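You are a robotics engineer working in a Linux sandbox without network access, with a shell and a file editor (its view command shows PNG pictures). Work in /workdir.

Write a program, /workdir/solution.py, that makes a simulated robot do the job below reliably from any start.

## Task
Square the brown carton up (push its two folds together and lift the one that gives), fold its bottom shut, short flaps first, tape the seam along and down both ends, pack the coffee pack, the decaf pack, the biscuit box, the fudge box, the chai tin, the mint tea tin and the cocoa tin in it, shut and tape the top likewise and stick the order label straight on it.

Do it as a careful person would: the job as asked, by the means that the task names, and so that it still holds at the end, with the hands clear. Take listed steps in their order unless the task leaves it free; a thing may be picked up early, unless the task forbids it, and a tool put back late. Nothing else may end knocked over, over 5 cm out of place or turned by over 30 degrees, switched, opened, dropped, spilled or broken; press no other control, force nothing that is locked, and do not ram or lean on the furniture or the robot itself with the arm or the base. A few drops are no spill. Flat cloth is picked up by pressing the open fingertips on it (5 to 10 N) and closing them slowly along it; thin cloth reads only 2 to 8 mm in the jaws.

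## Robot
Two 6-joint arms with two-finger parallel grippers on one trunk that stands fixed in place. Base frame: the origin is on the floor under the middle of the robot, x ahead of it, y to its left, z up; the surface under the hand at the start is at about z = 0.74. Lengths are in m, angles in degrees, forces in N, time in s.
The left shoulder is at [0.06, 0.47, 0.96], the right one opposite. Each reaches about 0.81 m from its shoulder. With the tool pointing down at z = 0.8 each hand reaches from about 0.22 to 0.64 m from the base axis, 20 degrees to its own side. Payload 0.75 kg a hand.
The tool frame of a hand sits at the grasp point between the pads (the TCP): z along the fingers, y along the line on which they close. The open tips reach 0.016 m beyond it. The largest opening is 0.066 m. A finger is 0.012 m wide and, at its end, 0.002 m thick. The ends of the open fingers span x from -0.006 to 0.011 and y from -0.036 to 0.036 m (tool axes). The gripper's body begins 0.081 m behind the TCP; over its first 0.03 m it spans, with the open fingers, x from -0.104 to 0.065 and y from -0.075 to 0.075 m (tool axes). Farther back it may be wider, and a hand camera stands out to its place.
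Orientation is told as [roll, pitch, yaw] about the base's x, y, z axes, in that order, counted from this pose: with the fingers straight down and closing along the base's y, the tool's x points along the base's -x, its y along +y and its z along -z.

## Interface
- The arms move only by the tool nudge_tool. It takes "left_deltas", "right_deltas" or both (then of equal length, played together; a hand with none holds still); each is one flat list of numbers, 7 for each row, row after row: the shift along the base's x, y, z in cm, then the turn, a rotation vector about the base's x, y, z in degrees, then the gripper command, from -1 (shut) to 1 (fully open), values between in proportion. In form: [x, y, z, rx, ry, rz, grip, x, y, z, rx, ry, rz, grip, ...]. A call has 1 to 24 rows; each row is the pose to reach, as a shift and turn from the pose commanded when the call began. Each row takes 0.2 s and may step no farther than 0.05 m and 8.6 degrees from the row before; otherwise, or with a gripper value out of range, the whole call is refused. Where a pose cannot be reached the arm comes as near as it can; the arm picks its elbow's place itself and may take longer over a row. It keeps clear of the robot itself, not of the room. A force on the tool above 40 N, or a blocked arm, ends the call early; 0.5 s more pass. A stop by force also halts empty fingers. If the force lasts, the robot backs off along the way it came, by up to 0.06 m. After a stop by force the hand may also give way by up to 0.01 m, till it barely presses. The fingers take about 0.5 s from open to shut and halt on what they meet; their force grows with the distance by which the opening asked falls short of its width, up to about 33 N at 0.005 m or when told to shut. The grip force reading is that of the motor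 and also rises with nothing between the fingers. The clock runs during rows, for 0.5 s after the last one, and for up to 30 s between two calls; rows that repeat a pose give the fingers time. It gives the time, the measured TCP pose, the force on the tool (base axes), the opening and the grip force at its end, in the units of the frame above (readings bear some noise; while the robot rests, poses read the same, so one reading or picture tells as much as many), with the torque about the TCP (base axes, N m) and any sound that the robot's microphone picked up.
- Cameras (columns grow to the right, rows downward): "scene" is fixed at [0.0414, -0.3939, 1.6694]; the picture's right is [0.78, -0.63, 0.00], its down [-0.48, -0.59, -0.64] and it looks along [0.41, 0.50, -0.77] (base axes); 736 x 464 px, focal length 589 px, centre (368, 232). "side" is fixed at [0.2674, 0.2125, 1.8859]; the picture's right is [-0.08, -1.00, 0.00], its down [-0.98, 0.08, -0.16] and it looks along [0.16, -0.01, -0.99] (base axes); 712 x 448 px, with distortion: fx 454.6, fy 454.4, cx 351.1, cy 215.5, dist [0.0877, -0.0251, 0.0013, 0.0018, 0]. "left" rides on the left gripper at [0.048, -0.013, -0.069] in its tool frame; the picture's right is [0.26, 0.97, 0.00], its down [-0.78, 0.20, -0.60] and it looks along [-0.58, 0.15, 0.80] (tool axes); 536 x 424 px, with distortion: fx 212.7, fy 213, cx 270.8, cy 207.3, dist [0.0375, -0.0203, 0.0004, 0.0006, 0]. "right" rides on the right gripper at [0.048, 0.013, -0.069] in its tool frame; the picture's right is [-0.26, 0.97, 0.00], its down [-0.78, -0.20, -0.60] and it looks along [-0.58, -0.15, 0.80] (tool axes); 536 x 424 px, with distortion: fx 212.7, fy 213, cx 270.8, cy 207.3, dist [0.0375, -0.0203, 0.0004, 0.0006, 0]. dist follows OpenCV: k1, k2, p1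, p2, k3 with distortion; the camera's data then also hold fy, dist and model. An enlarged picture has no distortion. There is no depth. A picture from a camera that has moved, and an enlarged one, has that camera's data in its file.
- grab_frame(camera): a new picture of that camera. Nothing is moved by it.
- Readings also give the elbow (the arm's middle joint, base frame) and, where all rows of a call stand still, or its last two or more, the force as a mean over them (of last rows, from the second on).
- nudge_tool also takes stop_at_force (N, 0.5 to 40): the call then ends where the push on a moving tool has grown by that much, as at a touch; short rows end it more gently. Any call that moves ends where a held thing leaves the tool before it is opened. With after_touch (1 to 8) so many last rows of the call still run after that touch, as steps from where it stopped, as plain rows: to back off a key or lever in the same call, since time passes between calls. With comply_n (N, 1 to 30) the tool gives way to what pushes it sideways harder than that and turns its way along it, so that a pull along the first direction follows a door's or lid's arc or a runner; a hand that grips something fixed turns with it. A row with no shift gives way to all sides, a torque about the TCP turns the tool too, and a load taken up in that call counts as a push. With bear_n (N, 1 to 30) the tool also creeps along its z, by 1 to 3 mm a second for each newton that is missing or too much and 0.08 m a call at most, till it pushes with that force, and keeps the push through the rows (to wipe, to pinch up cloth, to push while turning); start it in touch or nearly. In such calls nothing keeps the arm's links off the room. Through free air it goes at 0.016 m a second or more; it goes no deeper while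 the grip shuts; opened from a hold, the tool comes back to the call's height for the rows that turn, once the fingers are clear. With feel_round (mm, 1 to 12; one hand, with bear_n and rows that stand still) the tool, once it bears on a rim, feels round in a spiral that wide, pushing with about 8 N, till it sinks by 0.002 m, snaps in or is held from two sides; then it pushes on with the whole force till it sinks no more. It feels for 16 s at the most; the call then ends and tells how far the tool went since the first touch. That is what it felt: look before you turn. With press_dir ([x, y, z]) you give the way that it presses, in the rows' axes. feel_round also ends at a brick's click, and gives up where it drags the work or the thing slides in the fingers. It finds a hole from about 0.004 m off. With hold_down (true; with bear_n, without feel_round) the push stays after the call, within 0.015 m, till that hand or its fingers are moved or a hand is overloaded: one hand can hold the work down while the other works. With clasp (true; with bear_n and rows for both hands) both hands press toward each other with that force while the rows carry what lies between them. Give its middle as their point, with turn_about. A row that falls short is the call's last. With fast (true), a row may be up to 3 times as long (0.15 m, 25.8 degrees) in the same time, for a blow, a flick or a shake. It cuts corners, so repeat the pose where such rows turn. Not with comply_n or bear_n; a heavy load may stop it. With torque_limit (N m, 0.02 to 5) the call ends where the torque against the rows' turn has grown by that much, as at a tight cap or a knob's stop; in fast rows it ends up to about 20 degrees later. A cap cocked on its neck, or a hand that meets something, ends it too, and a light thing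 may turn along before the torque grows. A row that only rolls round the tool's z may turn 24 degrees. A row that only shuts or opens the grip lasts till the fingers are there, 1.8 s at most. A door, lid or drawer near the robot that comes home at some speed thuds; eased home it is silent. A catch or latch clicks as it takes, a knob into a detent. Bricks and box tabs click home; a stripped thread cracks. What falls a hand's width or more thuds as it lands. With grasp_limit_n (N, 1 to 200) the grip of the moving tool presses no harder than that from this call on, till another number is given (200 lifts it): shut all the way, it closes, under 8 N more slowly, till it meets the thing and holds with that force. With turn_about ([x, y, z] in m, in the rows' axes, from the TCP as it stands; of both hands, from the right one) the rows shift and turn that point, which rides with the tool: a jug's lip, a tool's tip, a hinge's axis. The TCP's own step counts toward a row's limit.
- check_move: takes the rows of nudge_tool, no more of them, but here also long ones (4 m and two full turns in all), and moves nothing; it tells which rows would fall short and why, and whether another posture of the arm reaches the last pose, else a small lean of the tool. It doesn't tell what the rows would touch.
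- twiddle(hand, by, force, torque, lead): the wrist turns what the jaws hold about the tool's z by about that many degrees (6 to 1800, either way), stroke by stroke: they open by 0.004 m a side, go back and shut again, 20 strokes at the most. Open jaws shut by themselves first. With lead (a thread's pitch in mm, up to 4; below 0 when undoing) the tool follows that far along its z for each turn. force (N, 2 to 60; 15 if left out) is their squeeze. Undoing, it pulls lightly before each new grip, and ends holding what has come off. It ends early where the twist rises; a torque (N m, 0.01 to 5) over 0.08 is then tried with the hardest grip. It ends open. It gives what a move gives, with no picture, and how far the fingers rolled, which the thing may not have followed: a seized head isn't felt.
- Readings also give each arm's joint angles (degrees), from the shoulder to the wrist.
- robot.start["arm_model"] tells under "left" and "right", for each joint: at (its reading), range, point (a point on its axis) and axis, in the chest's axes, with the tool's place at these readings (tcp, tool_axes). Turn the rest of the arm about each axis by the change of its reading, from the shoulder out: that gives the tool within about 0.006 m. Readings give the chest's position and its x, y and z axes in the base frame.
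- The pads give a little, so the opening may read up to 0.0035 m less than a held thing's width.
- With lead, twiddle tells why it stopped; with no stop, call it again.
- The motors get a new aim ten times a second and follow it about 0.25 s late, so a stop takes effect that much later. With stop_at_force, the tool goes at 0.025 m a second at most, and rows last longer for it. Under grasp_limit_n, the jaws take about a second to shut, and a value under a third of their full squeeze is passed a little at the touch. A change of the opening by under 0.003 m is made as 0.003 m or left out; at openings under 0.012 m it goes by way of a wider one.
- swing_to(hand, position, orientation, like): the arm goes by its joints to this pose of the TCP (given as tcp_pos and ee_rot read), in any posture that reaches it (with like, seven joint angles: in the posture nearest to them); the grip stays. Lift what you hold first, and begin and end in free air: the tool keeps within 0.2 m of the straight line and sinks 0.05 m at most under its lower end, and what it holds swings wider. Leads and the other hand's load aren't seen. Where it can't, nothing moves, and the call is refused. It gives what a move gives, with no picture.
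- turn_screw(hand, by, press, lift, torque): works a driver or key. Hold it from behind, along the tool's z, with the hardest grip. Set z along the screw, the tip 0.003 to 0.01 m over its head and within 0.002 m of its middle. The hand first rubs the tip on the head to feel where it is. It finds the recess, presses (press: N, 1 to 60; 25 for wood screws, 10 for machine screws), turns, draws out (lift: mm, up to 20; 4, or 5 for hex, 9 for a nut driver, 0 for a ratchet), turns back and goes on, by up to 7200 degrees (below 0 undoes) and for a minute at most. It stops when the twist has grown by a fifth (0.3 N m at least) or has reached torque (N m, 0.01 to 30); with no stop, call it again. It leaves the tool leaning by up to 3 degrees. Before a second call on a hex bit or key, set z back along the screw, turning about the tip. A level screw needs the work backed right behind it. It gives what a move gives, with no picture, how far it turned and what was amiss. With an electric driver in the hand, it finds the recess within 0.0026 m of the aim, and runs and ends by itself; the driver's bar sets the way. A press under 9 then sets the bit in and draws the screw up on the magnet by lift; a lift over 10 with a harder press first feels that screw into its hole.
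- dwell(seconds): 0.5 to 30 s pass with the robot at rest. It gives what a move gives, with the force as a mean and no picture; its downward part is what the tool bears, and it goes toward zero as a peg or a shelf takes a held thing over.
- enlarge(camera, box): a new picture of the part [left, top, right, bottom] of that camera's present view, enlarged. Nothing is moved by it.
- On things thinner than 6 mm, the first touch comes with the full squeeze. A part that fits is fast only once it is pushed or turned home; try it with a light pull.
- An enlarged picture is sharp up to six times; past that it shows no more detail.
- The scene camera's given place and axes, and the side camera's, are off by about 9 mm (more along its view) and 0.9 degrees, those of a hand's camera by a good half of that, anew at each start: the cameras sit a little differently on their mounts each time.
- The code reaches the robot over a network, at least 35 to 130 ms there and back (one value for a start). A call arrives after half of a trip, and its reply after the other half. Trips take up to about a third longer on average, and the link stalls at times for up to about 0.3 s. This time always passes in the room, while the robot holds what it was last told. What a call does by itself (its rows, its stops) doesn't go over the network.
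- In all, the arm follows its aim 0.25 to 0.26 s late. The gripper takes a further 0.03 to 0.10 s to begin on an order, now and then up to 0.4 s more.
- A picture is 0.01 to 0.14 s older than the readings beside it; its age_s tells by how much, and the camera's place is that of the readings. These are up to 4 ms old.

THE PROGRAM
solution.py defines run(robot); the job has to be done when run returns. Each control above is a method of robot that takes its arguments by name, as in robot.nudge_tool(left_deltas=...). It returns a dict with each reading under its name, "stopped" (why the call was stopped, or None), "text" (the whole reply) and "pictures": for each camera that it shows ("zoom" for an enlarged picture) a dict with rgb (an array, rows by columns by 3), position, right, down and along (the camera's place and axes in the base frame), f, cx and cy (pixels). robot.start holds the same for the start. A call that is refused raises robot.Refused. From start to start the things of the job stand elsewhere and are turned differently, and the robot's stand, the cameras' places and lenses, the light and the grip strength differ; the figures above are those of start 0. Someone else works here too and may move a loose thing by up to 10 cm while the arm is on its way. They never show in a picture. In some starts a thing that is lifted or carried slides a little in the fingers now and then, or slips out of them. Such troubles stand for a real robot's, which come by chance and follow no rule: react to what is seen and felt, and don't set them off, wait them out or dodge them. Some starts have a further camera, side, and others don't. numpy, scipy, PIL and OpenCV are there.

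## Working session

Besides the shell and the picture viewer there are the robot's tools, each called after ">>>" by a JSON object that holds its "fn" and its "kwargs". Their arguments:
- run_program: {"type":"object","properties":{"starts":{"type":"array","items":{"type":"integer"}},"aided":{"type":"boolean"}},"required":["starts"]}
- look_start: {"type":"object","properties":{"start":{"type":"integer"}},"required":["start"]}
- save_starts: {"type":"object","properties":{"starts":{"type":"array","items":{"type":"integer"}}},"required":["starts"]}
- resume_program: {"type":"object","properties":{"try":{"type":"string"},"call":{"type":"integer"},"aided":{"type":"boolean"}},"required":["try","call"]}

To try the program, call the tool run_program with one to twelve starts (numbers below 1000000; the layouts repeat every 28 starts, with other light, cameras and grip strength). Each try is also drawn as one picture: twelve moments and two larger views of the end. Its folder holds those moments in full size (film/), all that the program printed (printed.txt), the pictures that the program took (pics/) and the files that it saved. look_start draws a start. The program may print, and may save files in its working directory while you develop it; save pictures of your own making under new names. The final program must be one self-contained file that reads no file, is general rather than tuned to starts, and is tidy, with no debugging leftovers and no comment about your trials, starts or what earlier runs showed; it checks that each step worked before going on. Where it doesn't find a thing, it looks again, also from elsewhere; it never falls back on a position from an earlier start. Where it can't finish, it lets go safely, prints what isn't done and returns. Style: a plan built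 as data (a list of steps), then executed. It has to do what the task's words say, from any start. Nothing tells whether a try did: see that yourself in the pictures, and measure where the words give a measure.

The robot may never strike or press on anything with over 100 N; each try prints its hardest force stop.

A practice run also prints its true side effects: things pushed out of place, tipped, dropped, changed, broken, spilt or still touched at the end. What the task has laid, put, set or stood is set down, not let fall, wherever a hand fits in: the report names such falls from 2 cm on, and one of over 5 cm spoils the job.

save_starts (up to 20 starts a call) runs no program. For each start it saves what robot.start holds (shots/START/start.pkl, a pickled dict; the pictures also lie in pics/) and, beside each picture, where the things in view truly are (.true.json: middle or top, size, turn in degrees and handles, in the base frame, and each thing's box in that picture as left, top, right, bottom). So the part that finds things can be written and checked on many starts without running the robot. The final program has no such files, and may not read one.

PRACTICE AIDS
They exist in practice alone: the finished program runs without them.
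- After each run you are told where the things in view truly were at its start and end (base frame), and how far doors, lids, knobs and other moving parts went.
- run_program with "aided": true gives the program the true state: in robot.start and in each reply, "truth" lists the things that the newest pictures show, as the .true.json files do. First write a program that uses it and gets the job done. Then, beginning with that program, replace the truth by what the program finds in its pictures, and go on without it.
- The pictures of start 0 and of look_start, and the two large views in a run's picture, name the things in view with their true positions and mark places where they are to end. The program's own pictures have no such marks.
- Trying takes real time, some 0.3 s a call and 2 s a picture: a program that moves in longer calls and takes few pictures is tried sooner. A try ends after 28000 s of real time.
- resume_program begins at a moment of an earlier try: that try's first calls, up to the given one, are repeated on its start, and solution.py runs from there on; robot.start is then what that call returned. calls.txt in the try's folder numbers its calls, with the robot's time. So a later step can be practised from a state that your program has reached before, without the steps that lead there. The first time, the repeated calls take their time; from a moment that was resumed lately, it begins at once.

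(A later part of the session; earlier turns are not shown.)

```bash
cd /workdir; cat src/fold.py
```

```text
# ---------------------------------------------------------------- the job: the carton


def on_flap(top, outward, along, fold, radius, off=0.0):
    """A point on an upper flap's outer face, or so far off it, and that face's normal; `outward` tells which flap."""
    hinge = outward * (vec(LENGTH, WIDTH, 0) + BOARD) / 2 + along + Z * (HINGES[int(outward[1] != 0)] - HINGES[1])
    c, s = math.cos(math.radians(fold)), math.sin(math.radians(fold))
    normal = outward * c + Z * s
    return top @ (hinge + radius * (Z * c - outward * s) + (BOARD + off) * normal), top.R @ normal


def pinch(flap, along, depth, skew, roll):
    """The tool pose that has a flap between the pads, so far from its free edge."""
    return flap.pose @ Pose((along, 0, FLAP - depth), tool_axes(rot(Y, skew) @ -Z, roll * Y))


class Folder(Eyes):
    """Squares, moves, folds and turns the carton."""

    def square(self):
        """Pushes the flat carton's folds together, raises the one that gives and creases the tube open.

        It gives only to a push between its two layers, so the fingertips find their height from the table.
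        On the way up the right jaws narrow, till they sit on the corner and can press it down.
        """
        rig, left, right, carton = self.rig, self.left, self.right, self.carton
        base = lambda: Pose(vec(*carton.state[:2], TABLE), rot(Z, carton.state[2]))

        def fence(shear, x):
            up = np.interp(shear, [62, 100], [0, 0.065])
            axes = tool_axes(lean(np.interp(shear, [30, 62, 100], [18, 24, 58]), -90), Y)
            return base() @ fingertip(vec(x, 0.124 - up / math.tan(math.radians(shear)), 0.004 + up), axes, -0.004)

        first = FLAT if carton.state[SHEAR] < 6 else min(carton.state[SHEAR], 80)
        width = lambda shear: np.interp(shear, [max(first, 30), max(first + 10, 70)], [0.066, 0.014])

        def straddle(shear, forward, up=0.0):
            fold = vec(0, -0.117, 0.003 + up) - WIDTH * rot(X, -shear) @ Y
            return base() @ fingertip(fold, rot(X, np.interp(shear, [10, 90], [15, 40])) @ tool_axes(lean(forward, 0), Y), -width(shear) / 2)

        def plan():
            across, room = base().R[:, 1], rig.clearance(left, 0.008, self.obstacles(carton)[1:])
            stand = lambda x: fence(first, x).shifted(0.008 * across + 0.003 * Z)
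            places = [(less(ease(left, [stand(x), fence(100, x)], room), 100 * abs(x)), x) for x in (0, -0.015, 0.015, -0.03, 0.03)]
            if all(score is None for score, _ in places):
                self.fetch(min(self.goods.values(), key=lambda item: item.gap(stand(0).p)))
                return plan()
            x = best_of(places, "hold the carton's fold")
            forward = best_of([(less(ease(right, [straddle(s, f) for s in (FLAT, 60, 133)], enough=5), abs(f - 8) / 10), f)
                               for f in (0, 8, 15, 22, 30, 38)], "reach the carton's fold")
            return {left: [stand(x).shifted(0.075 * Z)], right: [straddle(first, forward).shifted(0.07 * Z - 0.013 * across)]}, (x, forward)

        def squeeze(*shears):
            """Takes the fingers along with the folds; gives how far they are apart in the end."""
            rig.follow({left: [fence(s, x) for s in shears], right: [straddle(s, forward, up) for s in shears]}, speed=0.07, touching=self.arms,
                       grips={right: [jaws(width(s)) for s in shears]},
                       loads={left: [-0.85 * (push(s) @ across) * across - np.interp(s, [55, 62], [4, 0]) * Z for s in shears],
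                              right: [push(s) for s in shears]})
            return norm(left.pose @ vec(0.0025, 0, 0.016) - right.pose @ vec(0.0025, -0.033, 0.016))

        x, forward = self.approach(carton, plan)
        across, up = base().R[:, 1], (0.001, 0.0025, -0.0005, 0.001)[self.attempt] if first == FLAT else 0.0
        ready = {left: fence(first, x).shifted(0.008 * across + 0.003 * Z), right: straddle(first, forward).shifted(-0.013 * across)}
        push = lambda s: (base().R @ unit(LENGTH * Y + WIDTH * rot(X, -s) @ Y) * np.interp(s, [FLAT, 5, 10, 20, 45, 90], [6, 21, 21, 15, 8, 3])
                          - np.interp(s, [80, 100], [0, 6]) * Z)
        rig.grip(left, 0.008, grasp_limit_n=200)
        rig.follow({arm: [pose] for arm, pose in ready.items()}, speed=0.1)
        rig.settle(left, right, within=0.003)
        if first == FLAT:
            rig.follow({left: [ready[left].shifted(-0.005 * Z)], right: [ready[right].shifted(-0.011 * Z)]},
                       loads=dict.fromkeys(self.arms, -2 * Z), speed=0.03, touching=self.arms)
            up += (right.pose @ vec(0.0025, -0.033, 0.016))[2] - TABLE - 0.006 * math.sin(math.radians(forward))
            rig.move(right, ready[right].shifted(up * Z), speed=0.03)
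            rig.settle(right, within=0.001)
        rig.follow({left: [fence(first, x)], right: [straddle(first, forward, up)]}, loads={left: -4 * Z}, speed=0.03, touching=self.arms)
        apart = squeeze(first, first)
        if first == FLAT and not 0.005 < apart - squeeze(5, 10, 20, 30) < 0.026:
            squeeze(20, 10, first)
            rig.follow({arm: [pose, pose.shifted(0.08 * Z)] for arm, pose in ready.items()}, touching=self.arms)
            raise Failed("the fold doesn't give")
        squeeze(*[s for s in (10, 20, 30, 40, 50, 55, 62, 70, 80, 90, 100) if s > (30 if first == FLAT else first)])
        rig.push(left, left.aim.shifted(0.02 * across), left.aim.shifted(0.14 * across + 0.06 * Z), speed=0.2)
        rig.push(right, *[straddle(s, forward) for s in (110, 120, 133)], load=[push(s) for s in (110, 120, 133)], speed=0.07)
        rig.wait(8)
        rig.push(right, *[straddle(s, forward) for s in (125, 115, 105, 95, 85)], load=np.outer([-5, -5, -4, -2, 0], Z), speed=0.08)
        rig.move(right, right.aim.back(0.06))
        carton.expect(SHEAR, 88)
        self.watch()

    def is_square(self):
        return abs(self.carton.state[SHEAR] - 90) < 10

    def carry_by_flap(self, options, way, what):
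        """Pinches a flap in the easiest of some manners and takes the carton along a way.

        A manner is (cost, arm, flap, how far the pinch may bend it at first, along, depth, skew, roll).
        """
        rig, carton = self.rig, self.carton
        hover = lambda pose, distance: pose.back(distance).shifted(0.02 * Z)

        def plan():
            scored, around = [], self.obstacles(carton)
            for cost, arm, number, bend, *manner in options:
                flap = carton.pieces[number]
                pose = pinch(flap, *manner)
                first = pose.turned(flap.pose.R[:, 0], bend)
                poses = [place @ carton.pose.inv() @ pose for place in way()]
                score = ease(arm, [hover(first, 0.06), first] + poses + [poses[-1].back(0.06)], enough=4)
                beside = [block for piece in carton.pieces[4:] if piece is not flap for block in piece.bulk()]
                if score and ease(arm, [first], rig.clearance(arm, 0.045, beside)) and ease(arm, poses, rig.clearance(arm, 0.045, around)):
                    scored.append((score - cost, (arm, first, pose)))
            arm, first, _ = choice = best_of(scored, what)
            return {arm: [hover(first, 0.045)]}, choice

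        arm, first, pose = self.approach(carton, plan)
        rig.move(arm, first, speed=0.08, grip=jaws(0.045))
        if rig.grip(arm, 0, grasp_limit_n=200) < 0.0008:
            raise Failed("the flap isn't between the fingers")
        rig.push(arm, *[place @ carton.pose.inv() @ pose for place in way()], speed=0.1, spin=35)
        rig.grip(arm, 0.04, hold=2)
        rig.move(arm, arm.aim.back(0.06))

    def stand_up(self):
        """Stands the tube on the work spot with its bottom flaps up."""
        carton = self.carton
        end = Pose(vec(*SPOT, TABLE + HINGES[1] + FLAP), np.column_stack([Y, X, -Z]))
        half = vec(LENGTH / 2 + BOARD, WIDTH / 2 + BOARD, HINGES[1] + FLAP)

        def way():
            poses = [carton.pose.toward(end, t) for t in np.linspace(0, 1, 17)]
            return [Pose(vec(*pose.p[:2], TABLE + np.abs(pose.R[2]) @ half + 0.04), pose.R) for pose in poses] + [end]

        self.carry_by_flap([(abs(skew - 30) / 10 + 80 * along - bend / 4, arm, LOWER[1], bend, -arm.side * along, 0.012, -arm.side * skew, roll)
                            for arm, bend, along, skew, roll in product(self.arms, (0, -8, -14), (0, 0.025, 0.06), (30, 45), (1, -1))],
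                           way, "stand the carton up")
        carton.lying = False
        carton.arrange(np.r_[SPOT, 90, 90, np.zeros(8)])
        self.watch()

    def is_standing(self):
        return not self.carton.lying

    def shift(self, yaw, lift):
        """Brings the carton onto the work spot at a yaw, by an upright long flap."""
        carton = self.carton
        end = lambda: Pose(vec(*SPOT, carton.pose.p[2]), rot(Z, yaw))
        way = lambda: [carton.pose.toward(end(), t).shifted(lift * Z) for t in np.linspace(0, 1, 7)] + [end()]
        for _ in range(4):
            if carton.pose.is_near(end(), 0.015, 5) or self.are_folded(LONG, 25):
                return
            self.carry_by_flap([(abs(skew) / 20 + abs(carton.state[flap]) / 3, arm, flap, 0, 0, 0.016, skew, roll) for arm in self.arms
                                for flap in LONG for skew in (0, -20, 20, -35, 35) for roll in (1, -1)], way, "move the carton")
            carton.expect([0, 1, 2], [*SPOT, yaw])
            self.watch()
        raise Failed("the carton doesn't get to the work spot")

    def fold_short(self, most, slants):
        """Folds both short flaps in, past level, and holds them there till the creases keep them down."""
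        rig, carton = self.rig, self.carton

        def hand(arm, fold, off=0.0):
            top = carton.top.turned(Z, 180 * (carton.state[2] < 0))
            point, normal = on_flap(top, arm.side * X, -0.042 * Y, fold, 0.055, off)
            slant = np.tan(np.radians([np.interp(fold, [0, most], slants), 25]))
            return fingertip(point, top.R @ tool_axes(-vec(arm.side * slant[0], slant[1], 1), X)), normal

        def sweep(folds, force):
            rig.follow({arm: [hand(arm, fold)[0] for fold in folds] for arm in self.arms}, speed=0.08, touching=self.arms,
                       loads={arm: [-force(fold) * hand(arm, fold)[1] for fold in folds] for arm in self.arms})

        first = lambda: min(0, *carton.state[SHORT])
        self.approach(carton, lambda: ({arm: [hand(arm, first(), 0.03)[0].shifted(0.06 * Z)] for arm in self.arms}, None))
        rig.follow({arm: [arm.aim] * 3 + [hand(arm, first(), 0.014)[0]] for arm in self.arms}, grips=dict.fromkeys(self.arms, -1), grasp_limit_n=200)
        rig.settle(*self.arms, within=0.003)
        sweep(np.linspace(first(), most, 14), lambda fold: np.interp(fold, [0, 70], [0, 6.5]))
        rig.wait(8)
        sweep(np.linspace(most - 15, most / 2, 5), lambda fold: np.interp(fold, [most / 2 + 15, most - 15], [0, 3]))
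        rig.follow({arm: [arm.aim.shifted(0.14 * Z)] for arm in self.arms})
        carton.expect(SHORT, 0.61 * most)
        self.watch()

    def are_folded(self, flaps, least):
        return self.carton.state[flaps].min() > least

    def trap_short(self):
        """Wedges the springy short flaps down and folds one long flap over them, which then keeps them in."""
        rig, left, right, carton = self.rig, self.left, self.right, self.carton
        wedge = lambda: carton.top @ fingertip(vec(0.052, 0.015, -0.008), rot(Y, -20) @ tool_axes(lean(12, 90), -X), -0.034)

        def hand(fold):
            pose = max((fingertip(vec(0.097, (WIDTH + BOARD) / 2, 0.055), tool_axes(lean(45, 180), roll * Y)) for roll in (1, -1)), key=lambda p: p.R[2, 0])
            return carton.top @ pose.turned(X, fold, Y * (WIDTH + BOARD) / 2)

        first = lambda: hand(carton.state[LONG[0]])
        self.approach(carton, lambda: ({left: [wedge().shifted(0.14 * Z)], right: [first().back(0.065)]}, None))
        rig.follow({left: [wedge().shifted(0.06 * Z)], right: [first()]}, speed=0.08, grips={right: jaws(0.033)})
        if rig.grip(right, 0, grasp_limit_n=200) < 0.0008:
            raise Failed("the flap isn't between the fingers")
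        rig.push(left, wedge(), load=-3 * Z)
        rig.push(right, *map(hand, (10, 20, 30, 45)), load=-4 * Z, spin=25)
        rig.push(left, wedge().shifted(0.14 * Z), wedge().shifted(0.15 * Z + 0.1 * Y), speed=0.12)
        rig.push(right, hand(55), hand(70), load=-4 * Z, spin=25)
        rig.wait(4)
        rig.push(right, hand(55), hand(40), spin=25)
        rig.grip(right, 0.033, hold=2)
        rig.move(right, hand(40).back(0.07))
        carton.expect(LONG[0], 40)
        self.watch()

    def fold_long(self):
        """Folds both long flaps shut; the left hand stays on them, a finger on each.

        Stiff flaps are folded together, each backing the other; one that is creased is pinned down first.
        """
        rig, left, right, carton = self.rig, self.left, self.right, self.carton

        def hand(arm, share, off=0.0):
            first = carton.state[LONG[arm is right]]
            fold = np.interp(share, [0, 1], [np.interp(first, [-90, 0, 8, 48], [-90, 0, 0, 38]), 90])
            point, normal = on_flap(carton.top, arm.side * Y, X * (-0.027 if arm is left else -0.05), fold, np.interp(fold, [0, 45], [0.076, 0.064]), off)
            axes = carton.top.R @ tool_axes(lean(45 if arm is left else 52, -90 * arm.side), -X)
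            return fingertip(point, axes, -0.033 * (arm is left)), normal * np.clip(0.2 + 4.5 * share, 0, 1)

        def sweep(shares, forces):
            rig.follow({arm: [hand(arm, share)[0] for share in shares[arm]] for arm in self.arms}, speed=0.06, touching=self.arms,
                       loads={arm: [-force * hand(arm, share)[1] for share in shares[arm]] for arm, force in zip(self.arms, forces)})

        self.approach(carton, lambda: ({arm: [hand(arm, 0, 0.04)[0].shifted(0.04 * Z)] for arm in self.arms}, None))
        rig.follow({arm: [arm.aim] * 2 + [hand(arm, 0, 0.014)[0]] for arm in self.arms}, grips={right: -1}, grasp_limit_n=200)
        rig.settle(left, right, within=0.003)
        before, shares = carton.pose, np.linspace(0, 1, 10)
        if carton.state[LONG[0]] > 20:
            sweep({left: shares, right: [0]}, (7, 0))
            sweep({left: [1], right: shares}, (14, 7))
        else:
            sweep({left: shares, right: shares}, (7, 7))
        pivot = left.aim @ vec(0.0025, -0.033, 0.016)
        way = [left.aim.turned(carton.top.R[:, 1], 7, pivot).turned(Z, turn, pivot) for turn in (0, 13, 26, 38)] + [left.aim.turned(Z, 38, pivot)]
        rig.push(left, *way, load=np.outer([-7, -7, -7, -7, -15], Z), spin=25)
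        self.holding = left.aim
        rig.move(right, right.aim.shifted(0.015 * Z), right.aim.back(0.12).shifted(0.03 * Z))
        carton.expect(UPPER, 90)
        self.watch(right)
        if not (self.are_folded(LONG, 80) and before.is_near(carton.pose, 0.02, 6)):
            raise Failed("a long flap isn't held down")

    def turn_over(self):
        """Takes the carton between two fingertips below its middle, so that it swings over as it is lifted, and sets it down."""
        rig, carton = self.rig, self.carton

        def hand(arm, x, height, roll, off=0.0):
            along = lean(79, -90 * arm.side)
            axes = tool_axes(along, rot(along, roll * arm.side) @ (-arm.side * X))
            return carton.pose @ fingertip(vec(x, arm.side * (WIDTH / 2 + BOARD + off), TABLE + height - carton.pose.p[2]), axes)

        def go(*way, force=6.0, **options):
            rig.follow({arm: [hand(arm, *point) for point in way] for arm in self.arms}, speed=0.1, touching=self.arms,
                       loads={arm: -arm.side * force * carton.pose.R[:, 1] for arm in self.arms}, **options)

        self.approach(carton, lambda: ({arm: [hand(arm, 0.012, 0.15, 55, 0.06)] for arm in self.arms}, None))
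        rig.follow({arm: [arm.aim] * 3 + [hand(arm, 0.012, 0.101, 55, 0.012)] for arm in self.arms}, grips=dict.fromkeys(self.arms, -1), grasp_limit_n=200)
        rig.settle(*self.arms)
        go((0.012, 0.101, 55), hold=1)
        go((0.012, 0.21, 55))
        go((0.027, 0.21, 125), (0.042, 0.21, 170))
        go((0.042, 0.15, 170), hold=4)
        go((0.002, 0.12, 170), (-0.018, 0.0905, 170))
        go((-0.018, 0.0905, 170, 0.005), (-0.018, 0.11, 170, 0.04), (-0.018, 0.16, 170, 0.06), force=0.0)

    def is_open_side_up(self):
        """Whether the carton stands with its taped side out of sight."""
        carton = self.carton
        carton.expect(LOWER + UPPER, [90] * 4 + [0] * 4)
        if taped_share(self.watch(), carton.top.shifted((FLAP - BOARD) * Z), SEAM) > 0.5:
            carton.expect(LOWER + UPPER, [0] * 4 + [90] * 4)
        return not self.are_folded(LONG, 45)
```

```bash
cd /workdir; cat src/tape.py src/pack.py
```

```text
# ---------------------------------------------------------------- the job: taping

GUN_HANDLE = vec(-0.052, -0.017, 0.029)
GUN_GRIP = Pose(GUN_HANDLE, tool_axes(lean(48, 0), -Y))
ROLLER = 0.012  # its radius
TAIL = 0.043  # how far the tape goes down each end


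class HeldGun(Thing):
    """The gun in a hand; its state is how far it has slid and turned in the fingers."""

    def __init__(self, gun, arm):
        super().__init__(gun.name, gun.parts, gun.blocks)
        self.gun, self.arm = gun, arm
        self.arrange(np.zeros(6))

    def arrange(self, state):
        self.state = np.array(state, float)
        self.arm.carry(self.gun, GUN_GRIP.inv() @ Pose(GUN_HANDLE + state[:3], from_turn(state[3:])) @ Pose(-GUN_HANDLE))
        self.pose = self.arm.pose @ self.arm.in_hand

    def hand_for(self, top, x, z, pitch):
        """The tool pose that has the gun upright over the seam, nose down by a pitch, with its roller at x, z."""
        return top @ Pose((x, 0, z), rot(Y, pitch) @ rot(X, 90)) @ Pose(-self.gun.contact) @ self.arm.in_hand.inv()


class Taper(Folder):
    """Works the tape gun."""

    def over_gun(self, pose):
        """The hand's poses, by height, over its pose at the lying gun; a little askew if the wrist can't turn so far."""
        over = lambda twist: lambda height: pose.turned(Z, twist).shifted(height * Z)
        return best_of([(less(ease(self.right, [over(twist)(0.09), over(twist)(0)], enough=3), abs(twist) / 10), over(twist))
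                        for twist in range(-12, 13, 2)], "reach the gun")

    def take_gun(self):
        rig, right, gun = self.rig, self.right, self.gun
        over = lambda height: self.over_gun(gun.pose @ GUN_GRIP)(height)
        self.approach(gun, lambda: ({right: [over(0.09), over(0.05)]}, None))
        rig.move(right, over(0.03), grip=jaws(0.052), speed=0.1)
        rig.move(right, over(0.0), speed=0.08)
        if not 0.017 < rig.grip(right, 0, hold=4, grasp_limit_n=200) < 0.027:
            raise Failed("the gun's handle isn't between the fingers")
        self.held, gun.on_table = HeldGun(gun, right), False
        rig.push(right, right.aim.shifted(0.08 * Z), speed=0.1)
        self.check_gun()

    def check_gun(self):
        """Sees how far the gun has slid and swung in the fingers."""
        views, held, fits = [self.rig.look(self.right)], self.held, []
        known = held.state
        for slide in (0, 0.008, -0.008, 0.016):
            for swing in (0, 7, -7, -14):
                held.arrange(known + vec(slide, 0, 0, 0, swing, 0))
                fits.append((refine(views, held, (0.01, 0.001, 0.005, 1.5, 8, 2)), held.state))
        fit, state = max(fits, key=lambda fit: fit[0])
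        held.arrange(state if fit > 0.5 else known)
        if fit <= 0.5:
            raise Failed("the gun isn't in the hand as it should be")

    def put_gun(self):
        """Lays the gun back where it was found."""
        rig, right, gun = self.rig, self.right, self.gun
        over = lambda height: self.over_gun(gun.pose @ Pose(-self.held.state[0] * X) @ GUN_GRIP)(height)
        for _ in range(3):
            if gun.on_table and np.all(np.abs(wrap(gun.state - self.gun_home)) < (0.02, 0.02, 15)):
                return
            if gun.on_table:
                self.take_gun()
            gun.arrange(self.gun_home)
            rig.travel({right: [over(0.06)]}, speed=0.15, spin=30)
            self.check_gun()
            rig.move(right, over(0.018), speed=0.1)
            rig.settle(right, within=0.003)
            self.set_down(right, over(0.002), 0.052)
            rig.move(right, right.aim.shifted(0.07 * Z), grip=1)
            if not self.confirm(gun, [rig.look(right)]):
                self.find(gun)
        raise Failed("the gun isn't back in its place")

    def roll(self, way, normal=Z, force=0.0, trim=0.0):
        """Rolls the gun through points (x, z, pitch) on a face of the carton, steering it onto the middle.

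        The load is trimmed by up to so many newtons to keep up the force.
        """
        rig, left, right, top = self.rig, self.left, self.right, self.carton.top
        for point in way:
            push = -(force + self.extra) * top.R @ normal
            rig.follow({right: [self.held.hand_for(top, *point).shifted(self.veer * top.R[:, 1])], left: [self.holding]}, speed=0.06, spin=25,
                       touching=self.arms, loads={right: push, left: -16 * Z - 0.3 * push * vec(1, 1, 0)})
            self.extra = np.clip(self.extra + 0.5 * (force - right.felt() @ top.R @ normal), -0.4 * trim, trim)
            self.veer = np.clip(self.veer - 0.6 * (top.inv() @ right.pose @ right.contact)[1], -0.012, 0.012)

    def ease_off(self, point):
        self.extra = self.veer = 0.0
        self.roll([point])

    def hop(self, *way):
        """Takes the gun through the air to its next face."""
        self.rig.move(self.right, *[self.held.hand_for(self.carton.top, *point) for point in way], speed=0.08, spin=25)
        self.check_gun()
        self.rig.move(self.right, self.held.hand_for(self.carton.top, *way[-1]))
        self.rig.settle(self.right, within=0.003)

    def tape(self):
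        """Runs the tape up the far end, along the seam and down the near end, and cuts it there."""
        rig, left, right, top = self.rig, self.left, self.right, self.carton.top
        wall, along = LENGTH / 2 + BOARD + ROLLER, lambda *xs: [(x, ROLLER + BOARD / 2, np.interp(x, [-0.115, 0.115], [35, 60])) for x in xs]
        rig.travel({right: [self.held.hand_for(top, wall + 0.03, 0.0, 72)]}, speed=0.15, spin=30)
        for force in (9, 10.5, 12):
            self.hop((wall + 0.02, 0.004 - TAIL, 78))
            rig.sounds.clear()
            self.roll([(wall, 0.006 - TAIL, 78)] * 2, X, force)
            if "rip" in rig.sounds:
                break
            self.ease_off((wall + 0.02, 0.004 - TAIL, 78))
        else:
            raise Failed("the tape doesn't take on the far end")
        self.roll([(wall, -0.024, 78), (wall, -0.008, 76)], X, force)
        self.ease_off((wall + 0.002, -0.004, 74))
        self.hop((wall + 0.002, 0.022, 68), (0.112, 0.022, 60))
        self.roll(along(0.11, 0.11, 0.085, 0.06, 0.04), Z, 9, 6)
        self.holding = top @ fingertip(vec(-0.02, 0.062, 0), tool_axes(lean(45, -90), -X))
        rig.move(left, left.aim.shifted(0.02 * Z), self.holding.shifted(0.03 * Z + 0.02 * top.R[:, 1]), self.holding.shifted(0.012 * Z), speed=0.1)
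        self.roll(along(0.04, 0.01, -0.02, -0.05, -0.08, -0.104), Z, 9, 6)
        self.ease_off((-0.116, 0.018, 34))
        self.hop((-wall - 0.012, 0.018, 33), (-wall - 0.012, -0.014, 30))
        self.roll([(-wall, z, 30) for z in (-0.014, -0.016, -0.028, 0.003 - TAIL)], -X, 7, 2)
        is_cut = lambda: rig.sounds[-1] == "snap"
        for pitch in (36, 42, 48, 54, 60, 66):
            if not is_cut():
                self.roll([(-wall, 0.007 - TAIL, pitch)], -X, 4)
        self.ease_off((-wall - 0.03, -TAIL, 50))
        rig.move(right, self.held.hand_for(top, -wall - 0.03, 0.04, 50), speed=0.1)
        if not is_cut():
            raise Failed("the tape isn't cut")
        rig.move(left, left.aim.shifted(0.02 * Z), left.aim.back(0.08).shifted(0.03 * Z))

    def is_taped(self):
        """Whether the upper flaps lie shut, with tape along the seam and down both ends."""
        views, top = self.watch(), self.carton.top
        if not self.are_folded(LONG, 82) or taped_share(views, top, SEAM) < 0.85:
            return False
        for end in (1, -1):
            line = [(end * (LENGTH / 2 + BOARD), 0, z) for z in np.linspace(-0.012, -0.03, 7)]
            pose = self.rig.vantage(self.right, top @ line[3], [top @ vec(end * x, -y, z) for x, y, z in
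                                                                ((0.25, 0.06, 0.12), (0.22, 0.1, 0.1), (0.2, 0.1, 0.16), (0.19, 0.15, 0.2))])
            if pose:
                self.rig.travel({self.right: [pose, pose]})
                views = [self.rig.look(self.right)]
            if taped_share(views, top, line) < 0.6:
                return False
        return True
# ---------------------------------------------------------------- the job: packing

PACKING_YAW, FLOOR, WORK_RADIUS = -55, -0.0965, 0.165
SLOTS = {"coffee pack": (-0.055, 0.058), "decaf pack": (0.055, 0.058), "biscuit box": (-0.045, -0.058), "fudge box": (0.06, -0.058),
         "chai tin": (0.06, -0.003), "mint tea tin": (0, -0.003), "cocoa tin": (-0.06, -0.003)}


def way_down(pose):
    """The poses by which a hand comes to a good."""
    return [pose.back(0.08).shifted(0.025 * Z), pose.back(0.022).shifted(0.015 * Z), pose]


def pushed_round(item, end, side, angle):
    """A good's pose once a push on a long side, near an end, has turned it so far."""
    pivot = -end * X * (0.27 * norm(item.size[:2])) ** 2 / (item.size[0] / 2 - 0.011)
    return item.pose.turned(Z, -end * side * angle, item.pose @ pivot)


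def way_round(item, end, side, angle, axes):
    """The poses by which shut fingers with these axes push a good round."""
    def hand(share, off=0.0, up=0.0):
        pose = pushed_round(item, end, side, angle * share)
        off += 0.006 + max(0.0, 0.014 * side * pose.R[:, 1] @ axes[:, 2] / -axes[2, 2])
        return fingertip(pose @ (item.size * vec(end / 2, side / 2, 1) + vec(-0.011 * end, side * off, up - 0.014)), axes)
    return [hand(0, 0.01, 0.03).back(0.06), hand(0, 0.01, 0.025), hand(0, 0.01), *map(hand, np.linspace(0, 1, 5)), hand(1, 0.008, 0.02).back(0.05)]


def way_in(arm, top, item, grasp):
    """The best way of a good from above the carton into its slot, with its score; goods along a wall go in tilted."""
    (x, y), options = SLOTS[item.name], []
    row = round(y / 0.06)
    for yaw, tilt, dx in product((0, 180), (20, 24, 28) if row else (0,), (0, -0.008, 0.008)):
        slot = Pose((x + dx, y, FLOOR + 0.003), rot(Z, yaw)).turned(X, row * tilt, vec(0, y - row * item.size[1] / 2, FLOOR + 0.003))
        hull = slot @ grasp @ HAND_HULL
        fit = (vec(LENGTH, WIDTH) / 2 - np.abs(hull[hull[:, 2] < FLAP + 0.012, :2])).min()
        if fit > 0.005:
            low = top @ slot @ grasp
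            above = [low.shifted(0.22 * Z).turned(np.cross(low.p - arm.shoulder, Z), turn) for turn in (0, 10, 20, 30)]
            way = [next((pose for pose in above if arm.slack(pose) > 5), above[-1]), low.shifted(0.11 * Z), low]
            options.append((less(ease(arm, way, enough=6), abs(dx) / 0.01 + tilt / 15 - min(fit, 0.012) / 0.0015), way))
    return max((option for option in options if option[0] is not None), key=lambda option: option[0], default=None)


def packing_carton():
    """The carton as it is to stand for packing."""
    carton = Carton()
    carton.lying = False
    carton.arrange(np.r_[SPOT, PACKING_YAW, 90, np.full(4, 90), np.zeros(4)])
    return carton


class Packer(Taper):
    """Moves the goods."""

    def picks(self, item, blocks, pose=None):
        """The free ways to take a good by its long sides: (score, (arm, the good's turn that the grasp is told in, grasp))."""
        spare = 0.4 * (item.size[0] - item.size[1])
        for arm in self.arms:
            room = self.rig.clearance(arm, 0.064, blocks)
            for along, tilt, yaw in product({0.0, -spare, spare}, (0, -12, 12, -24, 24, -33, 33, -41, 41, -48, 48), range(0, 360, item.period)):
                turn, grasp = Pose(R=rot(Z, yaw)), fingertip(vec(along, 0, item.size[2] - 0.018), tool_axes(lean(tilt, 0), Y))
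                way = way_down((pose or item.pose) @ turn @ grasp)
                score = ease(arm, way[::-1]) and room(way[0]) > 0.01 and ease(arm, way[:0:-1], room, 8)
                if score:
                    yield score - abs(along) / 0.01 - 2 * (tilt / 30) ** 2, (arm, turn, grasp)

    def turns(self, item, blocks):
        """The free ways to turn a good on the table so that it can then be gripped: (score, (arm, manner))."""
        for end, side, angle in product((1, -1), (1, -1), (25, 40, 55, 70)):
            pose = pushed_round(item, end, side, angle)
            then = gap_to(blocks[1:], pose @ item.balls[:, :3]) > 0.028 and sorted(score for score, _ in self.picks(item, blocks, pose))
            for arm in self.arms if then else []:
                room, out = self.rig.clearance(arm, 0, blocks), unit((item.pose.p - arm.shoulder) * vec(1, 1, 0))
                for tilt, roll in product((15, 25, 33, 40), (1, -1)):
                    manner = end, side, angle, tool_axes(out * math.tan(math.radians(tilt)) - Z, roll * np.cross(Z, out))
                    way = way_round(item, *manner)
                    score = ease(arm, way) and ease(arm, way, room, 6)
                    if score:
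                        yield score + then[-1] + min(len(then), 12) / 2 - tilt / 8 - angle / 30, (arm, manner)

    def plan_packing(self, item, carton):
        """The best pick that takes a good straight into a carton, if there is one."""
        best = (-np.inf, None)
        for score, (arm, turn, grasp) in sorted(self.picks(item, self.obstacles(item, self.carton) + carton.bulk()), key=lambda pick: -pick[0]):
            way = score + 14 > best[0] and way_in(arm, carton.top, item, grasp)
            if way and score + way[0] > best[0]:
                best = (score + way[0], (arm, turn, grasp))
        return best[1]

    def lift(self, item, choose):
        """Takes a good up by the pick that `choose` gives; gives the arm that has it."""
        rig = self.rig

        def plan():
            arm, turn, grasp = pick = choose()
            self.stand_back(rig.other(arm))
            return {arm: way_down(item.pose @ turn @ grasp)[:2]}, pick

        arm, turn, grasp = self.approach(item, plan)
        way = way_down(item.pose @ turn @ grasp)
        rig.move(arm, way[1], way[2], speed=0.08)
        if not -0.008 < rig.grip(arm, 0, hold=9, grasp_limit_n=12) - item.size[1] < 0.007:
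            raise Failed("the %s isn't between the fingers" % item.name)
        item.on_table = False
        arm.carry(item, grasp.inv())
        rig.push(arm, way[1], way[0], speed=0.1)
        return arm

    def turn(self, item):
        """Turns a far good with a fingertip till it points to the arm."""
        rig = self.rig

        def plan():
            arm, manner = best_of(self.turns(item, self.obstacles(item)), "reach the " + item.name)
            self.stand_back(rig.other(arm))
            return {arm: way_round(item, *manner)[:2]}, (arm, manner)

        arm, manner = self.approach(item, plan)
        way = way_round(item, *manner)
        rig.grip(arm, 0, grasp_limit_n=200)
        rig.move(arm, way[1], way[2], speed=0.06)
        rig.push(arm, *way[3:], speed=0.04)
        item.arrange(place_of(pushed_round(item, *manner[:3])))
        self.find(item)

    def spare_place(self, arm, busy):
        """The hand's way to a free place, outside some circles, from where the good that it holds can be packed."""
        item, carton, blocks = arm.holds, self.carton, self.obstacles()[1:]
        room, came_from = self.rig.clearance(arm, 0.066, blocks), item.state
        busy = busy + [(SPOT, WORK_RADIUS + 0.06)] + [(carton.state[:2] + (0, y), 0.13) for y in (-0.3, 0.17) if carton.lying]
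        spots = [vec(x, y, TABLE) for x in np.arange(0.29, 0.63, 0.025) for y in np.arange(-0.45, 0.56, 0.025)
                 if all(norm(at - (x, y)) > radius for at, radius in busy)]
        cost = lambda spot: (norm(spot[:2] - came_from[:2]) - 5 * min(gap_to(blocks, [spot]), 0.09)
                             + 3 * max(0.55, min(norm((spot - other.shoulder)[:2]) for other in self.arms)))
        for spot in sorted(spots, key=cost)[:80]:
            for yaw in range(0, 360, 30):
                item.arrange([*spot[:2], yaw])
                way = way_down(item.pose @ arm.in_hand.inv())
                free = gap_to(blocks, item.pose @ item.balls[:, :3]) > 0.045 and ease(arm, way[::-1])
                if free and (ease(arm, way, room) or 0) > 7 and self.plan_packing(item, packing_carton()):
                    return way
        raise Failed("there is no place for the " + item.name)

    def put_aside(self, arm, *busy):
        way = self.spare_place(arm, list(busy))
        self.rig.travel({arm: way[:2]})
        self.rig.settle(arm)
        self.set_down(arm, way[2], 0.066)
        self.rig.move(arm, way[1], way[0], speed=0.12)

    def can_move(self, item, blocks):
        return any(self.picks(item, blocks)) or any(self.turns(item, blocks))

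    def fetch(self, item):
        """Brings a good to where it is out of the way and easier to pack from, or else the neighbour that hems it in."""
        busy = []
        if not self.can_move(item, self.obstacles(item)):
            busy.append((item.state[:2], 0.25))
            near = sorted((other for other in self.goods.values() if other is not item and other.on_table and other.gap(item.state) < 0.2
                           and self.can_move(other, self.obstacles(other))), key=lambda other: other.gap(item.state))
            item = next((other for other in near if self.can_move(item, self.obstacles(item, other))), (near + [item])[0])
        if any(self.picks(item, self.obstacles(item))):
            self.put_aside(self.lift(item, lambda: best_of(self.picks(item, self.obstacles(item)), "take the " + item.name)), *busy)
        else:
            self.turn(item)

    def in_the_way(self):
        """The goods that lie where the carton is to be worked on, or that no hand could get at once it stands there."""
        blocks = ROOM + packing_carton().bulk()
        return [item for item in self.goods.values() if item.gap(SPOT) < WORK_RADIUS or not self.can_move(item, blocks)]

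    def make_room(self):
        for item in self.in_the_way():
            for _ in range(3):
                if item in self.in_the_way():
                    self.fetch(item)

    def has_room(self):
        return not self.in_the_way()

    def pack(self, name):
        rig, item, carton = self.rig, self.goods[name], self.carton

        def choose():
            for _ in range(4):
                pick = self.plan_packing(item, carton)
                if pick:
                    return pick
                self.fetch(item)
            raise Failed("there is no way to pack the " + name)

        arm = self.lift(item, choose)
        way = way_in(arm, carton.top, item, arm.in_hand.inv())[1]
        rig.travel({arm: way[:1]})
        if not self.confirm(carton, [rig.look(rig.other(arm))]):
            raise Failed("the carton has moved")
        rig.move(arm, way[1], speed=0.12)
        rig.settle(arm)
        upright = (way[2] @ arm.in_hand).R[:, 2]
        self.set_down(arm, way[2], 0.066 if upright[2] < 0.99 else item.size[1] + 0.008, speed=0.08)
        item.on_table = False
        rig.push(arm, way[2].shifted(0.022 * upright), way[1], way[0], speed=0.12)

    def sees_inside(self, item):
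        """Looks down into the carton for a good."""
        floor = self.carton.top @ Pose(FLOOR * Z)
        for arm in self.arms:
            for x, y, z in ((0, 0.01, 0.34), (-0.05, 0.04, 0.33), (0.03, 0.07, 0.33)):
                pose = self.rig.vantage(arm, floor.p, [floor.p + vec(x, y * arm.side, z)])
                if pose:
                    self.rig.travel({arm: [pose, pose]}, grip=1)
                    views = [self.rig.look(arm)]
                    for area in (around(floor @ (*SLOTS[item.name], 0), 0.02), around(floor.p, 0.11)):
                        place, fit = search(views, item, area)
                        if fit > 0.4 and np.all(np.abs(floor.inv() @ vec(*place[:2], TABLE))[:2] < (LENGTH / 2 - 0.01, WIDTH / 2 - 0.01)):
                            return True
            self.stand_back(arm)
        return False

    def is_packed(self, name):
        """Looks for a good where it was left, in the carton or on the table, and if it isn't seen there, in the other place."""
        item = self.goods[name]
        here, there = (self.seek, self.sees_inside) if item.on_table else (self.sees_inside, self.seek)
        if not here(item) and there(item):
            item.on_table = not item.on_table
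        return not item.on_table
```

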